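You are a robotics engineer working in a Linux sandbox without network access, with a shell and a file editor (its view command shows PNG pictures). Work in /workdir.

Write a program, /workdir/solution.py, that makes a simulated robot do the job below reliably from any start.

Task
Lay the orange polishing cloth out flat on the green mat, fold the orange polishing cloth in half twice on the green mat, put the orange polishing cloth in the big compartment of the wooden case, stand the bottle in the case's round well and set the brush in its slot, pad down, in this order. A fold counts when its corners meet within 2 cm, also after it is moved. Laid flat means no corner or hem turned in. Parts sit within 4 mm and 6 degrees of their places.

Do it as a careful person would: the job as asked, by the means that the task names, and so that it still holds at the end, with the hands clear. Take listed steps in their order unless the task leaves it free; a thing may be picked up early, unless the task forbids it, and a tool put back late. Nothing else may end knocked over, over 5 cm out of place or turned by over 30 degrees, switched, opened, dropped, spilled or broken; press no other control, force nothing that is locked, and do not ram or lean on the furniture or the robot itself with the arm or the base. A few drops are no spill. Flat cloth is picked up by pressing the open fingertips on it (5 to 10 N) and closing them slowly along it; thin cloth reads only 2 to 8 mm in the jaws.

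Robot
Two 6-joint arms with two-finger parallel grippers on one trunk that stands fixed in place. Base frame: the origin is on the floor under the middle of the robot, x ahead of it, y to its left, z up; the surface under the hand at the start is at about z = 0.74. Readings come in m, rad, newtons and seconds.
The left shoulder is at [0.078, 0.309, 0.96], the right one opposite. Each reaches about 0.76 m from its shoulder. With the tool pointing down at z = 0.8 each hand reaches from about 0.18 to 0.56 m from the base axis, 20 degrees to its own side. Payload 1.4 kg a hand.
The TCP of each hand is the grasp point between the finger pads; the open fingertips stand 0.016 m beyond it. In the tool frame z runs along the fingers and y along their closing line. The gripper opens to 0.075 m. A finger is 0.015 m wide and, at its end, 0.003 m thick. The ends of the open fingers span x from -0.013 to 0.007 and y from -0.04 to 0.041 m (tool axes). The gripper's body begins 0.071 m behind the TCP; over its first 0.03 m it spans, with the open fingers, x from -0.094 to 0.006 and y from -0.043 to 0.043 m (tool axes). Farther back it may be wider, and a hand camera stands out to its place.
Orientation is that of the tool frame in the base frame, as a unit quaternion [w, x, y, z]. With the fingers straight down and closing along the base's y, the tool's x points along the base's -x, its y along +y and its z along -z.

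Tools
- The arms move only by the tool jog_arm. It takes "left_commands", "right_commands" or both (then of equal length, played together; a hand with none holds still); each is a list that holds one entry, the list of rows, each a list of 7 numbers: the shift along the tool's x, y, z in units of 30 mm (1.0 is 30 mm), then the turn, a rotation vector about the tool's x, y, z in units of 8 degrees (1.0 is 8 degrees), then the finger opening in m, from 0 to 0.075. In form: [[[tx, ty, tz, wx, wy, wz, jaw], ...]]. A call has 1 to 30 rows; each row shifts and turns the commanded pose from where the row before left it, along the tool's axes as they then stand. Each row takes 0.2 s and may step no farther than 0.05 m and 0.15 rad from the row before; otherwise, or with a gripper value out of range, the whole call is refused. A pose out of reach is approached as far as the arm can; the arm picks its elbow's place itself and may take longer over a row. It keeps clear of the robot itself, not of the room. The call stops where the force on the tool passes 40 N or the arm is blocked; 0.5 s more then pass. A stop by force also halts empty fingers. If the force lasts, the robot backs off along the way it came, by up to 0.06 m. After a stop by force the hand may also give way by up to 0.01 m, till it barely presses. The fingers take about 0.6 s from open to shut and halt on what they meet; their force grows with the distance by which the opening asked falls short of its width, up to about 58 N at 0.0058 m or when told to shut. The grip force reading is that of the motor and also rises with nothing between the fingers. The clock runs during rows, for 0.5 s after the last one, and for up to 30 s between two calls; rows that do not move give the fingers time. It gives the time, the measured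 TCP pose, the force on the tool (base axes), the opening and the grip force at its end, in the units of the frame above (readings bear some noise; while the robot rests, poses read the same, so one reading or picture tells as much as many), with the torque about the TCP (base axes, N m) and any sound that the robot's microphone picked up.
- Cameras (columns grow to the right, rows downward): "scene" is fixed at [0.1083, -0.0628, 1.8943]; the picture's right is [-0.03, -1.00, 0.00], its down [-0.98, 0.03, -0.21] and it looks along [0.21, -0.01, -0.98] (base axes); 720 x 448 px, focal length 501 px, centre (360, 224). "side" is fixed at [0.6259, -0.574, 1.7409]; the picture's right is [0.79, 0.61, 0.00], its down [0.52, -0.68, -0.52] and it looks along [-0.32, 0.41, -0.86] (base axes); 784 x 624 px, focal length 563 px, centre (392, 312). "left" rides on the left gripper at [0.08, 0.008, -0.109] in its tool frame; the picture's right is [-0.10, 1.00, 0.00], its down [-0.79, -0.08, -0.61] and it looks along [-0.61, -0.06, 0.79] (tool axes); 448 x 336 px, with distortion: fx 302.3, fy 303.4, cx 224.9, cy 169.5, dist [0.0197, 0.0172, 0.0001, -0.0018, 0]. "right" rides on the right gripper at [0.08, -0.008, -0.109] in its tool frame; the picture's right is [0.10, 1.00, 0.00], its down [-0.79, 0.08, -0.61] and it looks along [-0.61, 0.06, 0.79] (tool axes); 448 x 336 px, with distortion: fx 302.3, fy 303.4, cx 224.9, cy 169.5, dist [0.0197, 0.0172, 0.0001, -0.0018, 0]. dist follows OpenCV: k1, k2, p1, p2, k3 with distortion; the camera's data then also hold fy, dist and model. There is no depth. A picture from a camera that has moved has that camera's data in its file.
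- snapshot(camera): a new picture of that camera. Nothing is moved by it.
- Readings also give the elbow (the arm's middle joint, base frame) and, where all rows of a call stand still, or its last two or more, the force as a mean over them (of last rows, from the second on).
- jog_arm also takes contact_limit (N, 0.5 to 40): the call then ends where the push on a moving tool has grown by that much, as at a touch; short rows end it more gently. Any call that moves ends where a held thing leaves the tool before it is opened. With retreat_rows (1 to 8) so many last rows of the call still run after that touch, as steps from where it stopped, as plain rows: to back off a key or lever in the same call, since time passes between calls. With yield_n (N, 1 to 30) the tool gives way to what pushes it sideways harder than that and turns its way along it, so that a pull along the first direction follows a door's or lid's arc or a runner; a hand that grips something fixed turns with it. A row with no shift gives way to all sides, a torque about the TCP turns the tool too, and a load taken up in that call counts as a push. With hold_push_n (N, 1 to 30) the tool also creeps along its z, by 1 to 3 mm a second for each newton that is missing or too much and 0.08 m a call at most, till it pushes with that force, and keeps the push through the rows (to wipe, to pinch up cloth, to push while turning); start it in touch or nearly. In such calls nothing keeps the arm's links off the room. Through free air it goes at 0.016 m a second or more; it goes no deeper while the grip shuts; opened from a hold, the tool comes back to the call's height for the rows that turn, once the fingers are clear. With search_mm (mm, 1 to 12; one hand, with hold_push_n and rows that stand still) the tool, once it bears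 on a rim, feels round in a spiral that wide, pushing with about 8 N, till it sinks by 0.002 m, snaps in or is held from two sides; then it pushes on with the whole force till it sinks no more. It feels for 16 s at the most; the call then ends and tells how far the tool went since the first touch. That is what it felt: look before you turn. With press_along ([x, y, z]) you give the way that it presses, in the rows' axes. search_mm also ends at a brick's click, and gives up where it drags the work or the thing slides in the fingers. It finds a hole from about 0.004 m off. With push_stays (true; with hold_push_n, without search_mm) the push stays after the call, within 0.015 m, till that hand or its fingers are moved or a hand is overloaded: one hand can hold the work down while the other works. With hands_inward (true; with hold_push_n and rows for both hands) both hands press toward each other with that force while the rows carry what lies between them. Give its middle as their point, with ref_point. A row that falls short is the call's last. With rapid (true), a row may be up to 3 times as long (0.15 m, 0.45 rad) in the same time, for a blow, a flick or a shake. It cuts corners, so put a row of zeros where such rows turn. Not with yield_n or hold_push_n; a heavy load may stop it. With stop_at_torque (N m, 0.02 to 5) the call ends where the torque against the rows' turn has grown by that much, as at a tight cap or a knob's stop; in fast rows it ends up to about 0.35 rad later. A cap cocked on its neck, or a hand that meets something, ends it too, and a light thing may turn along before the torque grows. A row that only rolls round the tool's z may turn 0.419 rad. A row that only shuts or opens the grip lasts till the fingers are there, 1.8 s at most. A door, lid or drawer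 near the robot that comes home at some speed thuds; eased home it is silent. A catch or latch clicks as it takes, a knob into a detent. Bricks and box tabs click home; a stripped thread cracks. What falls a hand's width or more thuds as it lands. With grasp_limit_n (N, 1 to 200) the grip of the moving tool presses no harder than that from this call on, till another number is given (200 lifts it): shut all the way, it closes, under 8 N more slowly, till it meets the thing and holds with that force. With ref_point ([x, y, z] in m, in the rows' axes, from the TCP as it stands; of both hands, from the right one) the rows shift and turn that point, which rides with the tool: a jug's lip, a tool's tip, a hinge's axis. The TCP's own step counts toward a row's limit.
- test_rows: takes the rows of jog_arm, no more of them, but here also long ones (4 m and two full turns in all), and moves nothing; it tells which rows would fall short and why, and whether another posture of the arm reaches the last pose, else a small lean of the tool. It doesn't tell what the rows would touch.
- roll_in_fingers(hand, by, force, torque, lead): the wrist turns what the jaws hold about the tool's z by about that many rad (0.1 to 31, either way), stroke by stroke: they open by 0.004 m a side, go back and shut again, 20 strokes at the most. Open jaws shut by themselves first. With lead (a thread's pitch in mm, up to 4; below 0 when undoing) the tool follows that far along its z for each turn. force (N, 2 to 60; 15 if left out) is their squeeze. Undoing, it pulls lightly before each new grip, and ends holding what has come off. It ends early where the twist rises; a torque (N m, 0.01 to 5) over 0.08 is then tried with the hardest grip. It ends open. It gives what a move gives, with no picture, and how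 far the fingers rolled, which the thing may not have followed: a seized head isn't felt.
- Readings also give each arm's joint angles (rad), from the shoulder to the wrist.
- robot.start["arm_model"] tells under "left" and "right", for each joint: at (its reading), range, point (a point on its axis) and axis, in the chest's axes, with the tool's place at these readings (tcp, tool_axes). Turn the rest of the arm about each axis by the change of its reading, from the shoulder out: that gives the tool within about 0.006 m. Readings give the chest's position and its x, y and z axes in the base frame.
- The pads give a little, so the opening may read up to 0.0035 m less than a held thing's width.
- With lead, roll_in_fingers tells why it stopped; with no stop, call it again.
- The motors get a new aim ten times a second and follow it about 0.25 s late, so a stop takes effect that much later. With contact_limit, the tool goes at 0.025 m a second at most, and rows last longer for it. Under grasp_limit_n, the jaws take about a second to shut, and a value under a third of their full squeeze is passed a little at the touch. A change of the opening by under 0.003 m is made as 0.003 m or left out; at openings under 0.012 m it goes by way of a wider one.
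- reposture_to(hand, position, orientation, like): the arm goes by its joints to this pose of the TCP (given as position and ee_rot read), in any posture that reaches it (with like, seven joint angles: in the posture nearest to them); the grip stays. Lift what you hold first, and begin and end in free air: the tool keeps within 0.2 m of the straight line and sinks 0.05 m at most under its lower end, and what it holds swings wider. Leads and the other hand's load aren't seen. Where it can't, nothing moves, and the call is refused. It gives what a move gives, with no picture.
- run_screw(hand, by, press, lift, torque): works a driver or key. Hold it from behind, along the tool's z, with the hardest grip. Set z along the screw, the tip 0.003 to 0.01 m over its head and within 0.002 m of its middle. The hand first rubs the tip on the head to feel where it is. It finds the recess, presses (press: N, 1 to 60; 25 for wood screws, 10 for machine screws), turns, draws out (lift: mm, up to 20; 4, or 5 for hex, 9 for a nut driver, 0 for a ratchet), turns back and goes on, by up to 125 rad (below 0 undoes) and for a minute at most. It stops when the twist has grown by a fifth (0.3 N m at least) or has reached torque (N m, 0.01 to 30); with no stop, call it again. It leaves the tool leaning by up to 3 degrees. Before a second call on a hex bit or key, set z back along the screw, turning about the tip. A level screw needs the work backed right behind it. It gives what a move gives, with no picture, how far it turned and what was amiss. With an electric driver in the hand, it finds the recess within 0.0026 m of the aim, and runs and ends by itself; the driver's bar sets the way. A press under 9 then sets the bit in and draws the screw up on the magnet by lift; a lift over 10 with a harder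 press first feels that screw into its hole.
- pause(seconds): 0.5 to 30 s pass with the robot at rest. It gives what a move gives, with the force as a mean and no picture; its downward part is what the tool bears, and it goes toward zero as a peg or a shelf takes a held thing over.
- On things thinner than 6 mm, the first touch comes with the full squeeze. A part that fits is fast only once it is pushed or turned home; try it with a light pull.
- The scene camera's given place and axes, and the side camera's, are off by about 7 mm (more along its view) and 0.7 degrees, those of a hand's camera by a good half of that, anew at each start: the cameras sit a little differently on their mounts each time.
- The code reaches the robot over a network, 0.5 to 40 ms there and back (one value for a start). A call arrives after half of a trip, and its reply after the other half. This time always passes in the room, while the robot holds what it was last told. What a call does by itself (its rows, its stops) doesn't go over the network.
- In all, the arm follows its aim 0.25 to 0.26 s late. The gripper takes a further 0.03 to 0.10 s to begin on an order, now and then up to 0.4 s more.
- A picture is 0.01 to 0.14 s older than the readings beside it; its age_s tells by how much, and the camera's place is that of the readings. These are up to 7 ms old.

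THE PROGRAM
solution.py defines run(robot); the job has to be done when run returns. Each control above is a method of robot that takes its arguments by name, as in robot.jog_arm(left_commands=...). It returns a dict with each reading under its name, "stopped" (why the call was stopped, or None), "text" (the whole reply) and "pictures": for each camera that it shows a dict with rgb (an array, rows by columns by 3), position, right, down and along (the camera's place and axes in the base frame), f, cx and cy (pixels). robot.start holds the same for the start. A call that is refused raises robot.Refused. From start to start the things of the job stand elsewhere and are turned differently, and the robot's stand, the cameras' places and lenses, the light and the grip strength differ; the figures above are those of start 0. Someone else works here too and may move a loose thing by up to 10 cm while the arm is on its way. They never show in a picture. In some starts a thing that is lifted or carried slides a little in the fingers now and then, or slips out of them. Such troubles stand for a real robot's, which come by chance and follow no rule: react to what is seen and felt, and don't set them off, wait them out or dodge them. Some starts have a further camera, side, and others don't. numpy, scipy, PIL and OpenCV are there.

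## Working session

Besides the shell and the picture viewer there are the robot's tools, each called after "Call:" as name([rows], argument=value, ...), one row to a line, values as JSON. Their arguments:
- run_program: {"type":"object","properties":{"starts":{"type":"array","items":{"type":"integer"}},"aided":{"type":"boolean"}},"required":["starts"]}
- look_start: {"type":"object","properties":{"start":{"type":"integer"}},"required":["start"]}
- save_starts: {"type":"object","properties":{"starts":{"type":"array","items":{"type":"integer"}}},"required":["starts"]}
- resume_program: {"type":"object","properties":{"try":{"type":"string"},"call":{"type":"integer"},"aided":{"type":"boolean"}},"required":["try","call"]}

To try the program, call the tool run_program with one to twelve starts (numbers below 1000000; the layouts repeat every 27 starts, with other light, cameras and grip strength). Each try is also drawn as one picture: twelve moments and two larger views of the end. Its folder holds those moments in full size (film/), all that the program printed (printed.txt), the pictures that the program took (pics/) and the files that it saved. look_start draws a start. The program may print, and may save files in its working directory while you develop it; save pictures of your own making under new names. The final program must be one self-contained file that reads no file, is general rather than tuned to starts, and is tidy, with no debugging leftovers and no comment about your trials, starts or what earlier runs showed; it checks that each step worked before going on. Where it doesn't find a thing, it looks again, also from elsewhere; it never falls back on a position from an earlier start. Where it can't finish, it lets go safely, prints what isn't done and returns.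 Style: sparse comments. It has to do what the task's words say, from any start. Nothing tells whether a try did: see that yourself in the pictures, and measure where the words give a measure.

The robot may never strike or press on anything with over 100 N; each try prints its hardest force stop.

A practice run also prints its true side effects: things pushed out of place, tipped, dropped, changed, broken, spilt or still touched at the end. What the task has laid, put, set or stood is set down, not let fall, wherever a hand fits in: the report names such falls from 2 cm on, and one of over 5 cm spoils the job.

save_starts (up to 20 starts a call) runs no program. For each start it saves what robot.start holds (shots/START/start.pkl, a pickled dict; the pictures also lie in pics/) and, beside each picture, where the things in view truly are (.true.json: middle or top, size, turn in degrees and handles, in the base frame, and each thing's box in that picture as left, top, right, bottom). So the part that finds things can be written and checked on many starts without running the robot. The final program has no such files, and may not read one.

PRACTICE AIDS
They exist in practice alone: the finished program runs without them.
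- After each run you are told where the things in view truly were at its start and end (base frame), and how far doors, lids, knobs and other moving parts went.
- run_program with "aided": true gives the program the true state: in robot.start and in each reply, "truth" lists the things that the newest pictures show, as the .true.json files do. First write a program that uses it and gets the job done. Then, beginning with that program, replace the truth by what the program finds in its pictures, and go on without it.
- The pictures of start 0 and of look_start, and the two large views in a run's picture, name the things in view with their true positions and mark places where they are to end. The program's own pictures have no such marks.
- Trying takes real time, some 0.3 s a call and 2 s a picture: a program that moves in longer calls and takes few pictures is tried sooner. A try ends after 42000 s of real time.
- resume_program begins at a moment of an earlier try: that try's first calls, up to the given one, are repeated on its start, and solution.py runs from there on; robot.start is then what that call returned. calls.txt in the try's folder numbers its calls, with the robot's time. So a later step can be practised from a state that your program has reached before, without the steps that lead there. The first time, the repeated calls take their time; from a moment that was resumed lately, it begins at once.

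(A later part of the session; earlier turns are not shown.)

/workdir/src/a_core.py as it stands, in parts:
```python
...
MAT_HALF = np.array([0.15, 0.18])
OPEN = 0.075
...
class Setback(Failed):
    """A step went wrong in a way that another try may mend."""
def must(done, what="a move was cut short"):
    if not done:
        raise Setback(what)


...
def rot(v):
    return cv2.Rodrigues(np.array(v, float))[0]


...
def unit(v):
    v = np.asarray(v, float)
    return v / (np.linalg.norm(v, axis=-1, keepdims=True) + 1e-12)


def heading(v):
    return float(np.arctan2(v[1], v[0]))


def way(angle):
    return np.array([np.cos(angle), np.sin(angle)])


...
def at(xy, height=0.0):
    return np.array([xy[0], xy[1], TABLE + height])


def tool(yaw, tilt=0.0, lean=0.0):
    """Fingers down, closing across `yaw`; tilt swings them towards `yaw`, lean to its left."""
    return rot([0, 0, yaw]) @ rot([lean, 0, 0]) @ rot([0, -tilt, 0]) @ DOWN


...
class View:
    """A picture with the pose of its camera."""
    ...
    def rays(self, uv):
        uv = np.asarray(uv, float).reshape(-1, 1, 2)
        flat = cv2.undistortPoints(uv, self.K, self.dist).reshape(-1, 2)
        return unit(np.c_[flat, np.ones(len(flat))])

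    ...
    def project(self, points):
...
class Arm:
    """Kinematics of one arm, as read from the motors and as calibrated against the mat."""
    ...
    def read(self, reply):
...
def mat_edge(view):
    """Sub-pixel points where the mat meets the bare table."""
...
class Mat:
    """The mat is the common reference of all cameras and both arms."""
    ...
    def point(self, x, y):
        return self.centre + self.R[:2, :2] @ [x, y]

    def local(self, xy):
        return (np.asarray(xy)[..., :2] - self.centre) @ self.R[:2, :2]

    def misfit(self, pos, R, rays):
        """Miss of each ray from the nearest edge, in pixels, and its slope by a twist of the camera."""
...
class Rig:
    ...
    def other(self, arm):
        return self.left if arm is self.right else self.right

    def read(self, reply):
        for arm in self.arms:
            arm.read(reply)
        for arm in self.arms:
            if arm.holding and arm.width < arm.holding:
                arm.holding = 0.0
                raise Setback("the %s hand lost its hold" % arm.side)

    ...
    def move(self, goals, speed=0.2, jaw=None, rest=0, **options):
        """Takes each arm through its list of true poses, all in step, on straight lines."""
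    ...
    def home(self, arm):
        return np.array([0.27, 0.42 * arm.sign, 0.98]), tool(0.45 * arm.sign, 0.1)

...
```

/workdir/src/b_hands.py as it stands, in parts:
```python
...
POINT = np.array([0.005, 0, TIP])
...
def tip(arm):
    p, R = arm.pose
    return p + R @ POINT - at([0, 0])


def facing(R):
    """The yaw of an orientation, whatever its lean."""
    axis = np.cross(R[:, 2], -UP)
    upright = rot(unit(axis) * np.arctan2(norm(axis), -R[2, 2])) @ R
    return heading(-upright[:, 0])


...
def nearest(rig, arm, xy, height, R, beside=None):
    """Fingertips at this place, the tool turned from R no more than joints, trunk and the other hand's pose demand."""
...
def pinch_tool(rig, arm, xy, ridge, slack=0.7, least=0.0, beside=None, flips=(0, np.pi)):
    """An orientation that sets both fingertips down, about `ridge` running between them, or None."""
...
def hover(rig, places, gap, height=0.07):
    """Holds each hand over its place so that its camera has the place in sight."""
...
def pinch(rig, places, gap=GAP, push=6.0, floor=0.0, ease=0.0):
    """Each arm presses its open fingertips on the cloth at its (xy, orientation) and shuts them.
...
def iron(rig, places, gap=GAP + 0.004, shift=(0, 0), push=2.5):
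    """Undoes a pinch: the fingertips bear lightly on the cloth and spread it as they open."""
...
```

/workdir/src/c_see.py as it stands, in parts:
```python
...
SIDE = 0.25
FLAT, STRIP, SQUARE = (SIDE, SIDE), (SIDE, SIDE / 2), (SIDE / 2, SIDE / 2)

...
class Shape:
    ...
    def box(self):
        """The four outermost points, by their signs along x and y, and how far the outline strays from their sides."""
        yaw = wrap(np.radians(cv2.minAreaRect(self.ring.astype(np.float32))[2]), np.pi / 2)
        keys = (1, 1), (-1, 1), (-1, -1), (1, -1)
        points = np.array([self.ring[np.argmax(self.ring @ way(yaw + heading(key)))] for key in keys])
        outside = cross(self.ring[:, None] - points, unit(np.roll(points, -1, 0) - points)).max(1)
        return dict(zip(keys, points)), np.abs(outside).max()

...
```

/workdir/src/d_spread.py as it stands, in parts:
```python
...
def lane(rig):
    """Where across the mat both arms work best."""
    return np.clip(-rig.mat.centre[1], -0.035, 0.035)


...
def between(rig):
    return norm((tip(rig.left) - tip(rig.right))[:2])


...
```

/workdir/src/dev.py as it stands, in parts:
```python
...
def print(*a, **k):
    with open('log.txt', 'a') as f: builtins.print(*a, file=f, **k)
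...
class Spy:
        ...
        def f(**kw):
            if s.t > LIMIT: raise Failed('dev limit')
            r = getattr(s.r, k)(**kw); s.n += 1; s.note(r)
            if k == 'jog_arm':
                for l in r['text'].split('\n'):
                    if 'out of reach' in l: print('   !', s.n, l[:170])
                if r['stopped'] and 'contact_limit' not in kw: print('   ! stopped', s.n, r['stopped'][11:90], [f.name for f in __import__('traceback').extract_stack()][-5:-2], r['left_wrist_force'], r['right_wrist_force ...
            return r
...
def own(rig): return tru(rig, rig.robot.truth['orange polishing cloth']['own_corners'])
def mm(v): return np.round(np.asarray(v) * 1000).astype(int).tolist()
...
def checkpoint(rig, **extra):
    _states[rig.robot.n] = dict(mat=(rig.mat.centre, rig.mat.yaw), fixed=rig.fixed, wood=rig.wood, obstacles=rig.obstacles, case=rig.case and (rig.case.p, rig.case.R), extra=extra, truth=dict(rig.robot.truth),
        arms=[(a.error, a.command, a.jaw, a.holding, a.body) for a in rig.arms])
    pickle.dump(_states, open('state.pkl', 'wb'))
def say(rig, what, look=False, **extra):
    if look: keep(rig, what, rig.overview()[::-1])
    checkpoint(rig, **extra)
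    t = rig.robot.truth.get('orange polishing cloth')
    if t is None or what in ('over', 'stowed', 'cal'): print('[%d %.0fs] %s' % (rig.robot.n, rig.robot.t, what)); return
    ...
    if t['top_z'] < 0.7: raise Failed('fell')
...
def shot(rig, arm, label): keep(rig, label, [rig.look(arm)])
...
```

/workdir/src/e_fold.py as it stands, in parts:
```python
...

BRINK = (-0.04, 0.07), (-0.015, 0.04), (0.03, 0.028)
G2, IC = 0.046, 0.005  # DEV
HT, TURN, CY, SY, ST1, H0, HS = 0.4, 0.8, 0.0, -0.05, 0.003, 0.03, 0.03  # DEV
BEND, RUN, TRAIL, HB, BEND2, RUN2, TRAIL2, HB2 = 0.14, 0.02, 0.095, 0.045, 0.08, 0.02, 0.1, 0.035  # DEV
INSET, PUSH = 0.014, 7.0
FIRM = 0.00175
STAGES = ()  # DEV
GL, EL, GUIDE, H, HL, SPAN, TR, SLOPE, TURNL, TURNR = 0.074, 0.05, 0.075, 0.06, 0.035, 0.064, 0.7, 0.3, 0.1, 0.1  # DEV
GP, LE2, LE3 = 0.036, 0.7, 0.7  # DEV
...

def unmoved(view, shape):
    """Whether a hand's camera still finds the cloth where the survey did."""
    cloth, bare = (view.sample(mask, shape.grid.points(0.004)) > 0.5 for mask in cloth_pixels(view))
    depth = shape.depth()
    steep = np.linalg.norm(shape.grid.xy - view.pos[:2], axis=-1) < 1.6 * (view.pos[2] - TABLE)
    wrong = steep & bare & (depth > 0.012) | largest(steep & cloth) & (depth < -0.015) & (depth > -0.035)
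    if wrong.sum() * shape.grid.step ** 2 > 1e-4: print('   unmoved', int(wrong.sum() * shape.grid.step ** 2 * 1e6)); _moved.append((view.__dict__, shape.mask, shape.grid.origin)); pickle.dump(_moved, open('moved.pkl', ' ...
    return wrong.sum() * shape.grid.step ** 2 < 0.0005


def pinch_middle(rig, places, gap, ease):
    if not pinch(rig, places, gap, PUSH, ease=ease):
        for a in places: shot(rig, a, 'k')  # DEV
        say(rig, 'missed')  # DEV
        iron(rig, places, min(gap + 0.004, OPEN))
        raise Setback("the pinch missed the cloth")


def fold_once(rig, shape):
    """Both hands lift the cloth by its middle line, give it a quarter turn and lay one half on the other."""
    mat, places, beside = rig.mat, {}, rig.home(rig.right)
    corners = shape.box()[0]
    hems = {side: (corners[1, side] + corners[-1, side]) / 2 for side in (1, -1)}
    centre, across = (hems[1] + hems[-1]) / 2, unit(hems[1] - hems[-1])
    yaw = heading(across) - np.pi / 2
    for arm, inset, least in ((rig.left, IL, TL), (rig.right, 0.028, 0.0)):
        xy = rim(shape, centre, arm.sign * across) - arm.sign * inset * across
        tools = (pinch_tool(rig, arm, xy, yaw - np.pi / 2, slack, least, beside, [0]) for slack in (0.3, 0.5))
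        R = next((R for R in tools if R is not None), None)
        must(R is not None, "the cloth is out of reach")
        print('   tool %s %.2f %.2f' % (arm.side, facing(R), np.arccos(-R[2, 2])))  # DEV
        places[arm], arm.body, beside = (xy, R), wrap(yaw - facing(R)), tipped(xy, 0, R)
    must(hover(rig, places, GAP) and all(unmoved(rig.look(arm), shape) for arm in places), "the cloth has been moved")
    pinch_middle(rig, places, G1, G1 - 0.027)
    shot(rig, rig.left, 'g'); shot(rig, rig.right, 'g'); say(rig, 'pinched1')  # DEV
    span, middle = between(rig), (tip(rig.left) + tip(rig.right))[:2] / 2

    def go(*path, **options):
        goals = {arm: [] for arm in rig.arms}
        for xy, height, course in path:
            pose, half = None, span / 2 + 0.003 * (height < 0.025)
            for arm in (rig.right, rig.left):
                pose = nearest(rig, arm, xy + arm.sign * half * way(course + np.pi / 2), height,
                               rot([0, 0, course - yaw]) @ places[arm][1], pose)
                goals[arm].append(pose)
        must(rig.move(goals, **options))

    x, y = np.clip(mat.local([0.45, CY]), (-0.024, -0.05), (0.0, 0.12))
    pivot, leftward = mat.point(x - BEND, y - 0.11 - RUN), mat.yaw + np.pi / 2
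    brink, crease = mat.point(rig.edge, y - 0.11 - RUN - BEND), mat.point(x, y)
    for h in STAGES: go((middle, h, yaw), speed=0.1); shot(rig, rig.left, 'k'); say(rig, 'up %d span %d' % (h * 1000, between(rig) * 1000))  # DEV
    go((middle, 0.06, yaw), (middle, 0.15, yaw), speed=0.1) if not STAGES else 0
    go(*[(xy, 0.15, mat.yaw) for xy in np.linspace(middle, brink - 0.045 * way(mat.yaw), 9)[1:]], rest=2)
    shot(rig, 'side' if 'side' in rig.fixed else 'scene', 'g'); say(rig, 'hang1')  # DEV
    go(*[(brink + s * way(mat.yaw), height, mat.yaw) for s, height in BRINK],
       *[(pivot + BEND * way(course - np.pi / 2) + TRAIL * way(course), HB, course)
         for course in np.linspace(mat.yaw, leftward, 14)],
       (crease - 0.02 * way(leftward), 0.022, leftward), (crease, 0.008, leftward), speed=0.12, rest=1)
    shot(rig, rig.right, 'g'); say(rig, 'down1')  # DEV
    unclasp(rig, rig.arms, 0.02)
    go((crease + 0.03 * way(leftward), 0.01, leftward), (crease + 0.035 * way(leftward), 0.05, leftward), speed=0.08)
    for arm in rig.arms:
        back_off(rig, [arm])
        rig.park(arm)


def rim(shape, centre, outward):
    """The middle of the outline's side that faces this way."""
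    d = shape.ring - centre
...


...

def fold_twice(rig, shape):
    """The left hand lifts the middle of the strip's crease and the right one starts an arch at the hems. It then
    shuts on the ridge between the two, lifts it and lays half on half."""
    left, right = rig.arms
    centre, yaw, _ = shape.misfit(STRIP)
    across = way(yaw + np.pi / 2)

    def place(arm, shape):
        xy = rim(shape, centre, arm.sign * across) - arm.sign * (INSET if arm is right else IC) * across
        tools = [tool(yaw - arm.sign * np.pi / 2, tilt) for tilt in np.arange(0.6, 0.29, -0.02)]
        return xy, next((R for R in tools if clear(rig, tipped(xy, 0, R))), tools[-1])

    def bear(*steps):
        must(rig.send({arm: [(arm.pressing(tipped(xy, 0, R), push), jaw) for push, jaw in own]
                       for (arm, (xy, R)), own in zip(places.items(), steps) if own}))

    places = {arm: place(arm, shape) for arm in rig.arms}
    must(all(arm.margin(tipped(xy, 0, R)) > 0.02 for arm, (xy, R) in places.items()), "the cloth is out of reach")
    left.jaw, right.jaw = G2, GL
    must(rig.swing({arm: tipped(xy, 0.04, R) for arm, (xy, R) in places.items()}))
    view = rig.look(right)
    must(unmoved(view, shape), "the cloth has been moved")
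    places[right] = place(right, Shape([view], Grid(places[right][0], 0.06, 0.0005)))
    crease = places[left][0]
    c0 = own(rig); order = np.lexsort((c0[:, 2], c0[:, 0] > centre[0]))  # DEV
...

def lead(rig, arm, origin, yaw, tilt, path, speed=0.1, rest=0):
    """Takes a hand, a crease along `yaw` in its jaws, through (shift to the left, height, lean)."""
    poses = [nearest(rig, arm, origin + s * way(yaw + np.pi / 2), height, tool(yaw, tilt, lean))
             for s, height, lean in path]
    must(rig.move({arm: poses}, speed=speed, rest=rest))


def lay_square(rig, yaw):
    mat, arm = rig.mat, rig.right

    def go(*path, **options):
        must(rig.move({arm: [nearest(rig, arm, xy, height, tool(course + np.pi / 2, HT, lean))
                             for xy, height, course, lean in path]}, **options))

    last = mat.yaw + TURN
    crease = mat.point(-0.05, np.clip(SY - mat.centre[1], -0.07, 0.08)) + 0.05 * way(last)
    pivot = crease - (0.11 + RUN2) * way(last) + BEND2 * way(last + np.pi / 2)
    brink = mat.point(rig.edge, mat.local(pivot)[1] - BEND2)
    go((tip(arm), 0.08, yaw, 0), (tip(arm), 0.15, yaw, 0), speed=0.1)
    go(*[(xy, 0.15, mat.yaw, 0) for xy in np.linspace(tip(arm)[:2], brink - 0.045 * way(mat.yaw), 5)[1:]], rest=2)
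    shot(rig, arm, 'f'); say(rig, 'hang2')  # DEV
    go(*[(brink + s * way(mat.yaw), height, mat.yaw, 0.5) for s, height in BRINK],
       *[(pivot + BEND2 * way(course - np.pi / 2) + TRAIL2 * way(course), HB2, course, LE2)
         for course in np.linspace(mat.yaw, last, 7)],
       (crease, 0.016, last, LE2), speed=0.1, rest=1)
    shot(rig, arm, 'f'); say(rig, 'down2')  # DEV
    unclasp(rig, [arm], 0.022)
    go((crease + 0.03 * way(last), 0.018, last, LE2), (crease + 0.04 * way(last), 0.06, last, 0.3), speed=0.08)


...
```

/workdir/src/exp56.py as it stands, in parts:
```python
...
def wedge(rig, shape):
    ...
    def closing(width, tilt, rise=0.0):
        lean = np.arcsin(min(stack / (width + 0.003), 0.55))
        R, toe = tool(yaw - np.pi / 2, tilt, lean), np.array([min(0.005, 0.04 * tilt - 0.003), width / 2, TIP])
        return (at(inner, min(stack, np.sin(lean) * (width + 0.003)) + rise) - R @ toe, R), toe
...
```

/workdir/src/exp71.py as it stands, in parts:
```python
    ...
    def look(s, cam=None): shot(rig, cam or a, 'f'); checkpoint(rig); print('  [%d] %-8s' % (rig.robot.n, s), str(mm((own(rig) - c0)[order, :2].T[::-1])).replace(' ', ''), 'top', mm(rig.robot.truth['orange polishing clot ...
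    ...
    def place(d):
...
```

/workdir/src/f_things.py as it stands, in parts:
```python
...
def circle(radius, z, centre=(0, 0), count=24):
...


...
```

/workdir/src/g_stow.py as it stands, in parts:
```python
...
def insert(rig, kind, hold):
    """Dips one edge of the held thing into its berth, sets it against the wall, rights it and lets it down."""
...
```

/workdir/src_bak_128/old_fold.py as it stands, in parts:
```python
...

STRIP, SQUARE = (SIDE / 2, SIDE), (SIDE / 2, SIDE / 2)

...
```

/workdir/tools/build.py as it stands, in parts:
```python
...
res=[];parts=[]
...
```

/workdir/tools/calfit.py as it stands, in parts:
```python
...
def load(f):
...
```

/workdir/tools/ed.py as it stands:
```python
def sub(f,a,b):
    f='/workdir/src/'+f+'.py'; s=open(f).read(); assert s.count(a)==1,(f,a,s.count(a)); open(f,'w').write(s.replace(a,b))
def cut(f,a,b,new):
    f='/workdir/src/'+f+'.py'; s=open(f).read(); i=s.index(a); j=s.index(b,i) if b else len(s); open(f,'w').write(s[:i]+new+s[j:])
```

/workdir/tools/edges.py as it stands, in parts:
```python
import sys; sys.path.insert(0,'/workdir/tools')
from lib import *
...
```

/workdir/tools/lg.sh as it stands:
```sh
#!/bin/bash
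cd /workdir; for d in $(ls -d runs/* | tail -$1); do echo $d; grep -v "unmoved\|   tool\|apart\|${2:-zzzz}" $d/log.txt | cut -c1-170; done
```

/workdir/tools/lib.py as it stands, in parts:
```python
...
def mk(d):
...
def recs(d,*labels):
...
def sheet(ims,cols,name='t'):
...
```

View /workdir/view/t.png

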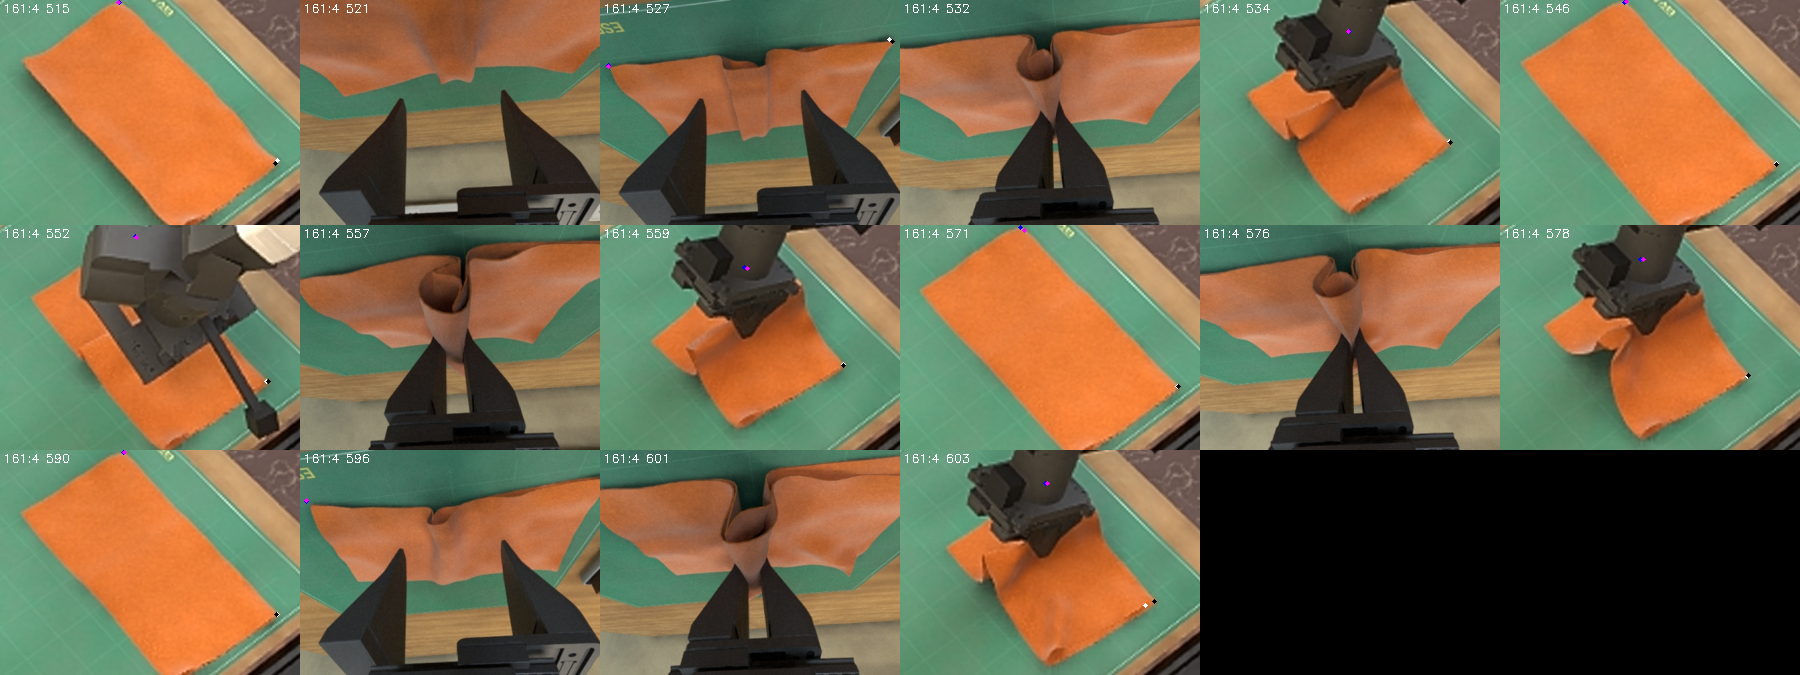

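```bash
cd /workdir && cp -r src src_bak_161 && python3 - <<'E'
exec(open('tools/ed.py').read())
cut('e_fold','BRINK = ','def unmoved','''BRINK = (-0.04, 0.07), (-0.015, 0.04), (0.03, 0.028)
G1, E1, I1, P1, G2, E2, P2, D2 = 0.07, 0.024, 0.018, 7.0, 0.074, 0.025, 9.0, 0.0  # DEV
TURN, SY = 0.8, -0.05  # DEV
BEND2, RUN2, TRAIL2, HB2 = 0.08, 0.02, 0.1, 0.035  # DEV
GP, LE2, LE3 = 0.036, 0.7, 0.7  # DEV


''')
cut('e_fold','def pinch_middle','def rim','''def fold_once(rig, shape):
    """Both hands lift the cloth by its middle line and draw it over the table's edge, one half on the other."""
    mat, places = rig.mat, {}
    corners = shape.box()[0]
    hems = {side: (corners[1, side] + corners[-1, side]) / 2 for side in (1, -1)}
    centre, across = (hems[1] + hems[-1]) / 2, unit(hems[1] - hems[-1])
    yaw = heading(across) - np.pi / 2
    for arm in rig.arms:
        xy = rim(shape, centre, arm.sign * across) - arm.sign * I1 * across
        R = pinch_tool(rig, arm, xy, yaw - arm.sign * np.pi / 2, 0.5, 0, rig.home(rig.other(arm)), [0])
        must(R is not None, "the cloth is out of reach")
        print('   TOOL %s %.2f %.2f' % (arm.side, facing(R) - yaw, np.arccos(-R[2, 2])))  # DEV
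        places[arm] = xy, R
    must(hover(rig, places, G1) and all(unmoved(rig.look(arm), shape) for arm in places), "the cloth has been moved")
    if not pinch(rig, places, G1, P1, ease=E1):
        iron(rig, places, OPEN)
        raise Setback("the pinch missed the cloth")
    shot(rig, rig.left, 'g'); shot(rig, rig.right, 'g'); say(rig, 'pinched1')  # DEV
    span, middle = between(rig), (tip(rig.left) + tip(rig.right))[:2] / 2

    def go(*path, **options):
        must(rig.move({arm: [nearest(rig, arm, xy + arm.sign * span / 2 * way(course + np.pi / 2), height,
                                     rot([0, 0, course - yaw]) @ R) for xy, height, course in path]
                       for arm, (_, R) in places.items()}, **options))

    def along(x, *path, **options):
        go(*[(mat.point(x + s, lane(rig)), height, mat.yaw) for s, height in path], **options)

    crease = np.clip(mat.local([0.48, 0])[0], -0.02, 0.1) - 0.015
    go((middle, 0.06, yaw), (middle, 0.14, yaw), speed=0.1)
    along(rig.edge, *[(s, 0.14) for s in np.linspace(0.12, -0.045, 5)], rest=2)
    shot(rig, 'side' if 'side' in rig.fixed else 'scene', 'g'); say(rig, 'hang1')  # DEV
    along(rig.edge, *BRINK, (crease - rig.edge - 0.02, 0.022), (crease - rig.edge, 0.008), speed=0.12, rest=1)
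    shot(rig, rig.right, 'g'); say(rig, 'down1')  # DEV
    rig.left.holding = rig.right.holding = 0.0
    along(crease, (0.012, 0.008), speed=0.06, jaw=0.02, rest=2)
    along(crease, (0.045, 0.01), speed=0.06, jaw=OPEN)
    shot(rig, rig.right, 'g')  # DEV
    along(crease, (0.055, 0.05), speed=0.08)


''')
cut('e_fold','def fold_twice','def lead','''def fold_twice(rig, shape):
    """The right hand gathers both layers of the strip at its middle and lays half on half."""
    arm = rig.right
    centre, yaw, _ = shape.misfit(STRIP)
    xy = centre + D2 * way(yaw)
    R = pinch_tool(rig, arm, xy, yaw, 0.1, flips=[0])
    must(R is not None, "the cloth is out of reach")
    places = {arm: (xy, R)}
    must(hover(rig, places, G2) and unmoved(rig.look(arm), shape), "the cloth has been moved")
    c0 = own(rig); order = np.lexsort((c0[:, 2], c0[:, 1] > centre[1]))  # DEV
    pinch(rig, places, G2, P2, ease=E2)
    shot(rig, arm, 'f'); checkpoint(rig); print('  [%d] shut2 tilt %.2f' % (rig.robot.n, np.arccos(-R[2, 2])), str(mm((own(rig) - c0)[order, :2].T[::-1])).replace(' ', ''), 'w', mm(arm.width * 10))  # DEV
    must(arm.holding, "the pinch missed the cloth")
    lay_square(rig, yaw, np.arccos(min(1, -R[2, 2])))


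''')
sub('e_fold','def lay_square(rig, yaw):','def lay_square(rig, yaw, tilt):')
sub('e_fold','np.pi / 2, HT, lean','np.pi / 2, tilt, lean')
sub('e_fold','''    go((tip(arm), 0.08, yaw, 0), (tip(arm), 0.15, yaw, 0), speed=0.1)
    go(*[(xy, 0.15, mat.yaw, 0) for xy in np.linspace(tip(arm)[:2], brink - 0.045 * way(mat.yaw), 5)[1:]], rest=2)
''','''    go(*[(tip(arm), height, yaw - np.pi / 2, 0) for height in (0.08, 0.14)], speed=0.1)
    go(*[(w[:2], 0.14, w[2], 0) for w in np.linspace([*tip(arm)[:2], yaw - np.pi / 2],
                                                     [*(brink - 0.045 * way(mat.yaw)), mat.yaw], 9)[1:]], rest=2)
''')
sub('c_see','(SIDE, SIDE / 2), (SIDE / 2, SIDE / 2)','(SIDE / 2, SIDE), (SIDE / 2, SIDE / 2)')
E
cat src/exp60.py; python3 tools/build.py ALL exp57 @149_start9:262 @149_start4:485 @149_start21:157
```

```text
def main(robot):
    global LIMIT
    LIMIT = 3000
    rig = begin(robot)
    shape = survey(rig)
    if shape.fits(FLAT, 0.02):
        shape = advance(rig, fold_once, shape, FLAT)
    if shape.fits(STRIP, 0.02):
        shape = advance(rig, fold_twice, shape, STRIP)
```

Call:
resume_program(try="149_start9", call=262, aided=true)

```text
start 9: the program ran to its end; ended at 588 s after 73 calls; force stops 0; side effects: none; picture: runs/162_start9/film.png
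truly, at the start (base frame, m): orange polishing cloth middle [0.479, -0.374, 0.756], its own corners [[0.497, -0.263, 0.741], [0.505, -0.345, 0.741], [0.541, -0.465, 0.741], [0.406, -0.353, 0.741]], 30% lying open; green mat top [0.525, -0.105, 0.74], turned -90.0 degrees; big compartment of the wooden case top [0.485, 0.248, 0.75], turned -90.0 degrees; cleaner bottle middle [0.486, 0.496, 0.789], turned -94.0 degrees; record brush middle [0.449, 0.382, 0.76], turned -81.0 degrees; cleaning job tray middle [0.485, 0.26, 0.747], turned -90.0 degrees; wooden case middle [0.485, 0.218, 0.758], turned -90.0 degrees
truly, at the end (base frame, m): orange polishing cloth middle [0.475, 0.27, 0.768], its own corners [[0.505, 0.227, 0.752], [0.551, 0.308, 0.755], [0.568, 0.305, 0.752], [0.445, 0.287, 0.75]], 29% lying open; green mat top [0.525, -0.105, 0.74], turned -90.0 degrees; big compartment of the wooden case top [0.485, 0.248, 0.75], turned -90.0 degrees; cleaner bottle middle [0.486, 0.496, 0.789], turned -94.0 degrees; record brush middle [0.449, 0.382, 0.76], turned -81.0 degrees; wooden case middle [0.485, 0.218, 0.758], turned -90.0 degrees; cleaning job tray middle [0.485, 0.26, 0.747], turned -90.0 degrees; channel one fader middle [0.484, -0.748, 0.789], slid to 0.0 (shut 0.0, open 0.07); channel two fader middle [0.481, -0.778, 0.789], slid to 0.008 (shut 0.0, open 0.07)
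truly, parts that move: channel one fader slides from 0 (shut) to 70 (open) mm: 0 at the start, 0 to 0 on the way, 0 at the end; channel two fader slides from 0 (shut) to 70 (open) mm: 8 at the start, 8 to 8 on the way, 8 at the end
```

Call:
resume_program(try="149_start21", call=157, aided=true)

```text
start 21: the program ran to its end; ended at 306 s after 34 calls; force stops 0; side effects: none; picture: runs/163_start21/film.png
truly, at the start (base frame, m): orange polishing cloth middle [0.498, -0.327, 0.757], its own corners [[0.483, -0.223, 0.741], [0.485, -0.309, 0.741], [0.556, -0.415, 0.741], [0.536, -0.292, 0.741]], 26% lying open; green mat top [0.575, -0.055, 0.74], turned -90.0 degrees; big compartment of the wooden case top [0.535, 0.298, 0.75], turned -90.0 degrees; cleaner bottle middle [0.585, 0.518, 0.789], turned -89.0 degrees; record brush middle [0.499, 0.432, 0.76], turned -81.0 degrees; cleaning job tray middle [0.535, 0.31, 0.747], turned -90.0 degrees; wooden case middle [0.535, 0.268, 0.758], turned -90.0 degrees
truly, at the end (base frame, m): orange polishing cloth middle [0.514, -0.015, 0.745], its own corners [[0.449, -0.131, 0.741], [0.444, -0.137, 0.741], [0.453, 0.115, 0.746], [0.532, 0.101, 0.742]], 50% lying open; green mat top [0.575, -0.055, 0.74], turned -90.0 degrees; big compartment of the wooden case top [0.535, 0.298, 0.75], turned -90.0 degrees; cleaner bottle middle [0.585, 0.518, 0.789], turned -89.0 degrees; record brush middle [0.499, 0.432, 0.76], turned -81.0 degrees; cleaning job tray middle [0.535, 0.31, 0.747], turned -90.0 degrees; wooden case middle [0.535, 0.268, 0.758], turned -90.0 degrees; channel one fader middle [0.534, -0.698, 0.789], slid to 0.0 (shut 0.0, open 0.07); channel two fader middle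 [0.531, -0.728, 0.789], slid to 0.008 (shut 0.0, open 0.07)
truly, parts that move: channel one fader slides from 0 (shut) to 70 (open) mm: 0 at the start, 0 to 0 on the way, 0 at the end; channel two fader slides from 0 (shut) to 70 (open) mm: 8 at the start, 8 to 8 on the way, 8 at the end
```

```bash
cd /workdir && tools/lg.sh 2; S=0.3 G=1 python3 tools/fp.py g,f,survey,bay 7 260 162_start9:275:999 163_start21:170:999
```

```text
runs/162_start9
   TOOL left -1.47 0.45
   TOOL right 1.57 0.00
[282 501s] pinched1 open 0.74 top 37 [[88,162,3],[-97,156,1],[-102,-93,1],[79,-91,8]] w [20, 23]
[285 506s] hang1 open 0.15 top 169 [[-236,162,64],[-225,139,31],[-230,-108,54],[-212,-75,46]] w [20, 23]
[287 510s] down1 open 0.46 top 38 [[-97,165,1],[-136,144,1],[-125,-107,1],[-106,-91,1]] w [20, 23]
[296 520s] fold_once [64, 9, 72] open 0.54 top 18 [[-98,165,2],[-137,144,1],[-129,-105,1],[-107,-91,1]] w [249, 249]
   spread 272/272 extents [141, 265] yaw 0.12
  [304] shut2 tilt 0.00 [[29,24,-25,-17],[-1,-2,6,-2]] w 23
[307 541s] hang2 open 0.10 top 170 [[-244,-54,12],[-234,-85,45],[-225,-92,39],[-235,-60,42]] w [249, 23]
[310 548s] down2 open 0.26 top 49 [[-62,-30,2],[-6,-24,1],[-12,-24,1],[-36,-5,3]] w [249, 23]
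[317 559s] fold_twice [100, 111, 16] open 0.31 top 21 [[-61,-30,2],[-6,-24,1],[-12,-24,1],[-35,-5,3]] w [249, 252]
   spread 55/55 extents [147, 145] yaw -0.65
[322 568s] shut tilt 0.45 open 0.32 top 21 [[-67,-29,2],[-5,-21,1],[-16,-29,1],[-40,-9,3]] w [17, 252]
[333 586s] pack None open 0.29 top 79 [[-17,332,12],[29,413,15],[46,410,12],[-77,393,10]] w [252, 252]
   bay 124/124 24 [157, 162] [83, 96]
[335 588s] PACKED False 124/124 open 0.29 top 79 [[-17,332,12],[29,413,15],[46,410,12],[-77,393,10]] w [745, 252]
runs/163_start21
   TOOL left -1.07 0.45
   TOOL right 1.57 0.45
[177 287s] pinched1 open 0.79 top 37 [[76,-92,8],[-105,-80,1],[-101,173,4],[93,156,1]] w [24, 20]
[180 292s] hang1 open 0.16 top 169 [[-226,-82,46],[-230,-78,44],[-251,169,48],[-194,145,65]] w [24, 20]
[182 296s] down1 open 0.46 top 39 [[-126,-78,1],[-131,-83,1],[-133,168,6],[-51,153,6]] w [24, 20]
[191 306s] fold_once [88, 24, 66] open 0.50 top 21 [[-126,-76,1],[-131,-82,1],[-122,170,6],[-43,156,2]] w [248, 248]
   spread 254/254 extents [257, 134] yaw -0.37
```

View /workdir/view/t.png

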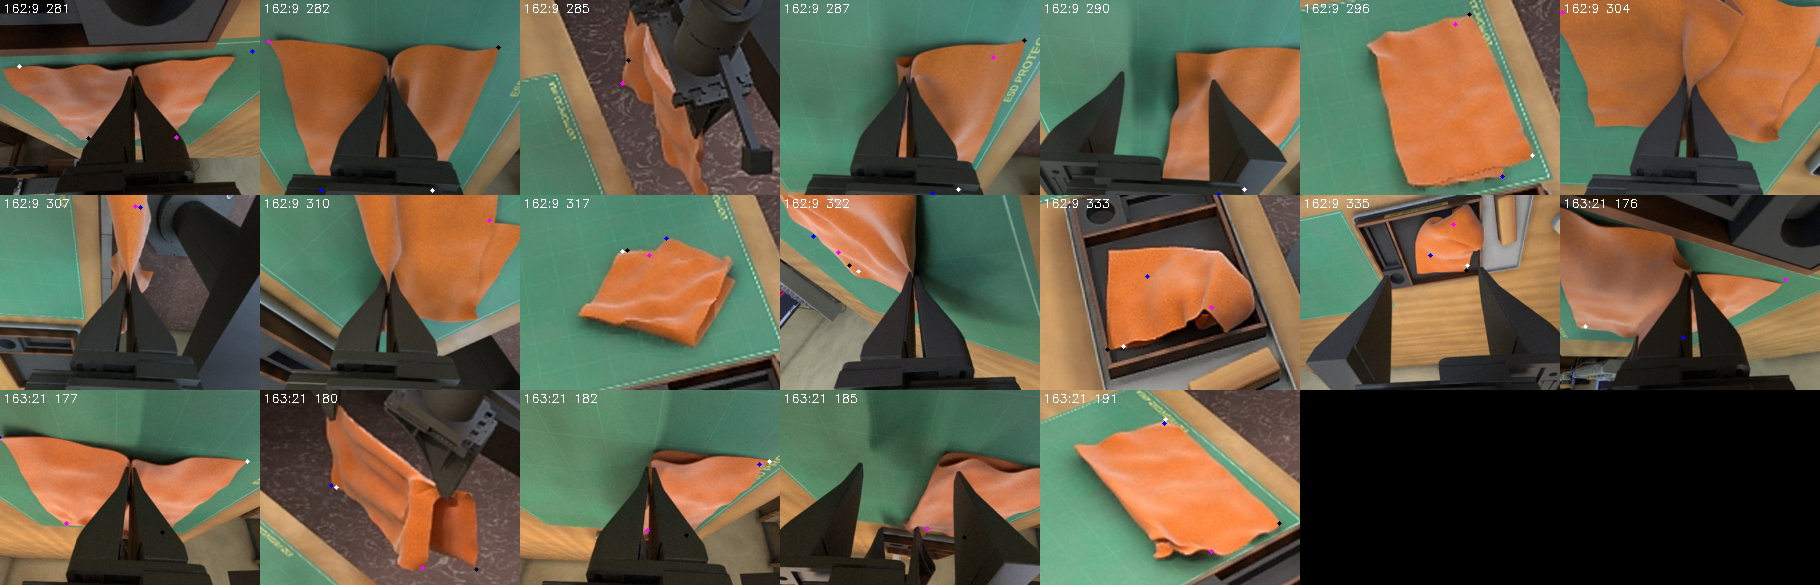

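```bash
cd /workdir && cat > tools/ov.py <<'E'
import sys; sys.path.insert(0,'/workdir/tools')
from lib import *
ims=[]
for a in sys.argv[1:]:
    d,*ns=a.split(':')
    for r in recs('runs/'+d,'g','f','close','h','k'):
        if str(r['n']) not in ns: continue
        v=mk(r['views'][-1]); m=Mat(*r['mat']); k=1.4
        im=cv2.resize(v.rgb[...,::-1],None,fx=k,fy=k)
        for s in np.linspace(-1,1,61):
            for q in ((s,1),(s,-1),(1,s),(-1,s)):
                p=(v.project(at(m.point(*(MAT_HALF*q)))[None])[0]+0.5)*k
                cv2.circle(im,tuple(int(x) for x in np.clip(p,-999,2000)),1,(0,0,255),-1)
        for p in (v.project(r['own'])+0.5)*k: cv2.circle(im,tuple(int(x) for x in np.clip(p,-999,2000)),3,(255,0,0),-1)
        for p in (v.project((v.tool[0]+v.tool[1]@POINT)[None])+0.5)*k: cv2.circle(im,tuple(int(x) for x in p),3,(0,255,255),-1)
        cv2.putText(im,'%s %d'%(r['run'],r['n']),(3,12),0,0.4,(255,255,255),1); ims.append(im)
sheet(ims,3)
E
python3 tools/ov.py 162_start9:281:282 163_start21:176; python3 - <<'E'
import pickle,glob,numpy as np
np.set_printoptions(precision=1,suppress=True,linewidth=200)
for d in sorted(glob.glob('/workdir/runs/149_*')):
    s=pickle.load(open(d+'/state.pkl','rb')); z=s[min(s)]
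    print(d[-7:],'L',np.round(z['arms'][0][0]*1000).astype(int))
E
```

```text
start12 L [  3  -1  -1   1 -18  -2   7   2  13 -21 -85  -2   2   4   8  -1   3]
start14 L [-11   6  -1   4 -11 -10   0  -5 -26 -54  39   2  -3  -5  -4   3  -1]
start16 L [  6   9  -1   3 -15  -9   5  -3  22 -30   8  -2   2   2   2  -1   3]
_start2 L [-13   4   0   1 -16  -3   6  -5 -36 -17 -28   3   0   3   4  -1   0]
start21 L [-17   3   0  -2 -14   4   3  -8 -72   9  64   0  -1  -1   4   2   1]
_start4 L [ -7   1   1   0  -8   9  -3  -4 -33   8 -59   9   0  -6   3  -3   0]
_start7 L [  8  -5  -2   4 -21   8  13   2  59   6 -12   1   0  -2   1   0  -2]
_start9 L [ -41    5    3   10   -1   -6    0   -8 -115   -7   10   -1   -3    0    1   -3    1]
```

View /workdir/view/t.png

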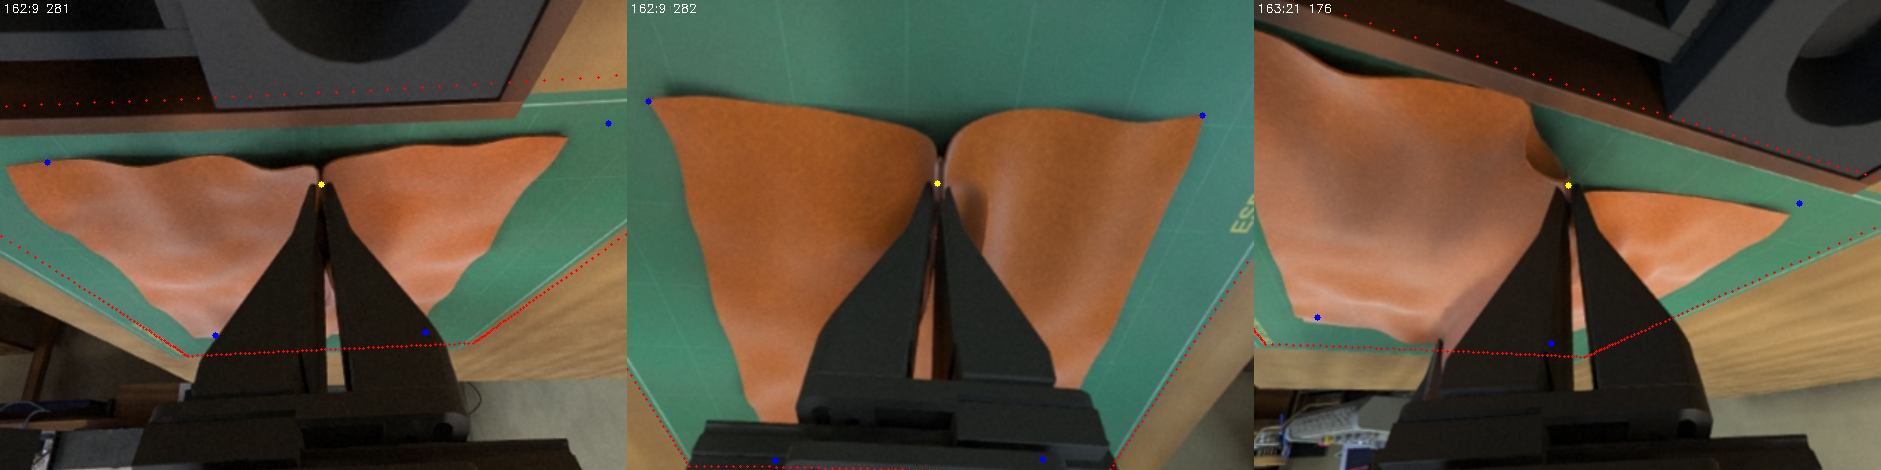

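```bash
cd /workdir && ls runs/149_start9/pics | head -30 | tr '\n' ' '; ls runs/149_start9/pics | wc -l; cat runs/149_start9/pics/$(ls runs/149_start9/pics | grep left.json | sed -n 3p); ls tools; cat > tools/cal9.py <<'E'
import sys; sys.path.insert(0,'/workdir/tools')
from lib import *
import json,os
np.set_printoptions(precision=2,suppress=True,linewidth=200)
def load(f):
    j=json.load(open(f)); g=f[:-5]; g+='.png' if os.path.exists(g+'.png') else '.jpg'
    j['rgb']=cv2.imread(g)[...,::-1].copy(); v=View(j); v.name=os.path.basename(f)[:-5]; return v
ST=pickle.load(open(glob.glob('/workdir/shots/*/start.pkl')[0],'rb'))
def setup(d,side):
    s=pickle.load(open(d+'/state.pkl','rb')); z=s[min(s)]
    a=Arm(side,ST); a.error=z['arms'][side=='right'][0]
    return a,Mat(*z['mat']),[load(f) for f in sorted(glob.glob(d+'/pics/*_%s.json'%side))]
def res(a,m,v):
    if not hasattr(v,'r'): uv=mat_edge(v); v.r=v.rays(uv) if len(uv)>10 else None
    if v.r is None: return None
    a.place(v); return np.median(np.abs(m.misfit(v.pos,v.R,v.r)[0]))
if __name__=='__main__':
  for d in sorted(glob.glob('/workdir/runs/'+sys.argv[1])):
    for side in ('left','right'):
        a,m,vs=setup(d,side); r=[res(a,m,v) for v in vs[:70]]; r=[x for x in r if x is not None]
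        print(d[-7:],side,len(vs),np.array(r[:9]),'later',np.percentile(r[9:],[25,50,75,90]))
E
python3 tools/cal9.py '149_*'
```

```text
000_left.json 000_left.png 000_right.json 000_right.png 000_scene.json 000_scene.png 000_side.json 000_side.png 002_scene.json 002_scene.png 003_side.json 003_side.png 005_left.json 005_left.png 008_left.json 008_left.png 010_left.json 010_left.png 012_left.json 012_left.png 015_left.json 015_left.png 017_left.json 017_left.png 019_left.json 019_left.png 022_left.json 022_left.png 026_right.json 026_right.png 388
{"position": [0.5281, 0.2154, 0.9878], "right": [0.9866, -0.1481, 0.0686], "down": [-0.1217, -0.3868, 0.9141], "along": [-0.1089, -0.9101, -0.3997], "f": 302.3, "cx": 224.9, "cy": 169.5, "fy": 303.4, "dist": [0.0197, 0.0172, 0.0001, -0.0018, 0], "model": "radial", "age_s": 0.042}both.sh
build.py
calfit.py
calfit2.py
calfit3.py
calfit4.py
caseortho.py
cl.py
coarse.py
col.py
colfit.py
crop.py
down.txt
drawshape.py
dry.py
dry0.py
dry2.py
dry3.py
ed.py
edges.py
f1.py
f2.py
fittest.py
flat.txt
fp.py
jaws.py
kp.py
last.sh
lg.sh
lib.py
lying.py
mid.py
near.py
off.py
ortho.py
ov.py
over.py
overview.py
poses.py
raw.py
ridge.txt
seq.py
shapefit.py
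side.py
square.txt
story.py
strip.txt
sum.sh
t1.py
t2.py
t3.py
t4.py
t5.py
t6.py
tile.py
tips.py
tips2.py
v.sh
zoom.py
start12 left 49 [0.37 0.22 0.23 0.18 0.65 0.46 0.55 0.12 1.01] later [0.48 0.83 3.14 7.91]
start12 right 55 [0.65 0.35 0.44 0.17 0.42 0.25 0.36 0.15 0.32] later [ 0.37  0.9   1.61 14.46]
start14 left 46 [0.56 0.39 0.33 0.3  0.08 0.16 0.11 0.27 0.13] later [0.47 0.8  1.19 2.19]
start14 right 35 [0.11 0.37 0.19 0.1  0.45 0.49 0.33 0.23 0.33] later [ 0.61  0.89  1.25 17.82]
start16 left 46 [0.23 0.24 0.1  0.11 0.36 0.13 0.36 0.14 0.39] later [0.49 0.85 1.51 3.37]
start16 right 56 [0.26 0.17 0.23 0.3  0.36 0.48 0.16 0.32 0.15] later [ 0.44  1.21 12.74 20.26]
_start2 left 57 [0.06 0.15 0.11 0.49 0.16 0.18 0.1  0.14 0.11] later [0.33 0.69 1.31 5.62]
_start2 right 43 [0.31 0.24 0.19 0.11 0.33 0.53 0.2  0.13 0.14] later [ 0.63  0.88 10.19 21.98]
start21 left 36 [0.1  0.22 0.67 0.4  0.56 0.69 0.97 0.32 1.35] later [0.57 1.2  4.21 5.56]
start21 right 25 [0.09 0.42 0.67 0.39 0.39 0.22 0.28 0.18 0.14] later [0.21 0.31 0.63 0.87]
_start4 left 42 [1.05 0.45 0.49 0.37 0.17 0.09 0.2  0.3  0.37] later [0.83 1.05 1.65 4.48]
_start4 right 44 [0.15 0.37 0.1  0.46 0.14 0.43 0.26 0.16 0.09] later [0.46 0.73 1.21 1.77]
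_start7 left 31 [0.24 0.18 0.42 0.35 0.27 0.09 0.38 0.16 2.  ] later [0.69 0.91 1.41 2.4 ]
_start7 right 54 [0.18 0.13 0.09 0.16 0.13 0.45 0.3  0.1  0.17] later [ 0.72  1.39 10.57 25.48]
_start9 left 44 [0.4  3.45 0.58 0.77 0.39 0.16 1.22 0.21 1.68] later [0.89 1.53 4.01 8.84]
_start9 right 52 [0.15 0.16 0.27 0.16 0.3  0.24 0.37 0.11 0.37] later [ 0.61  0.95  3.68 19.03]
```

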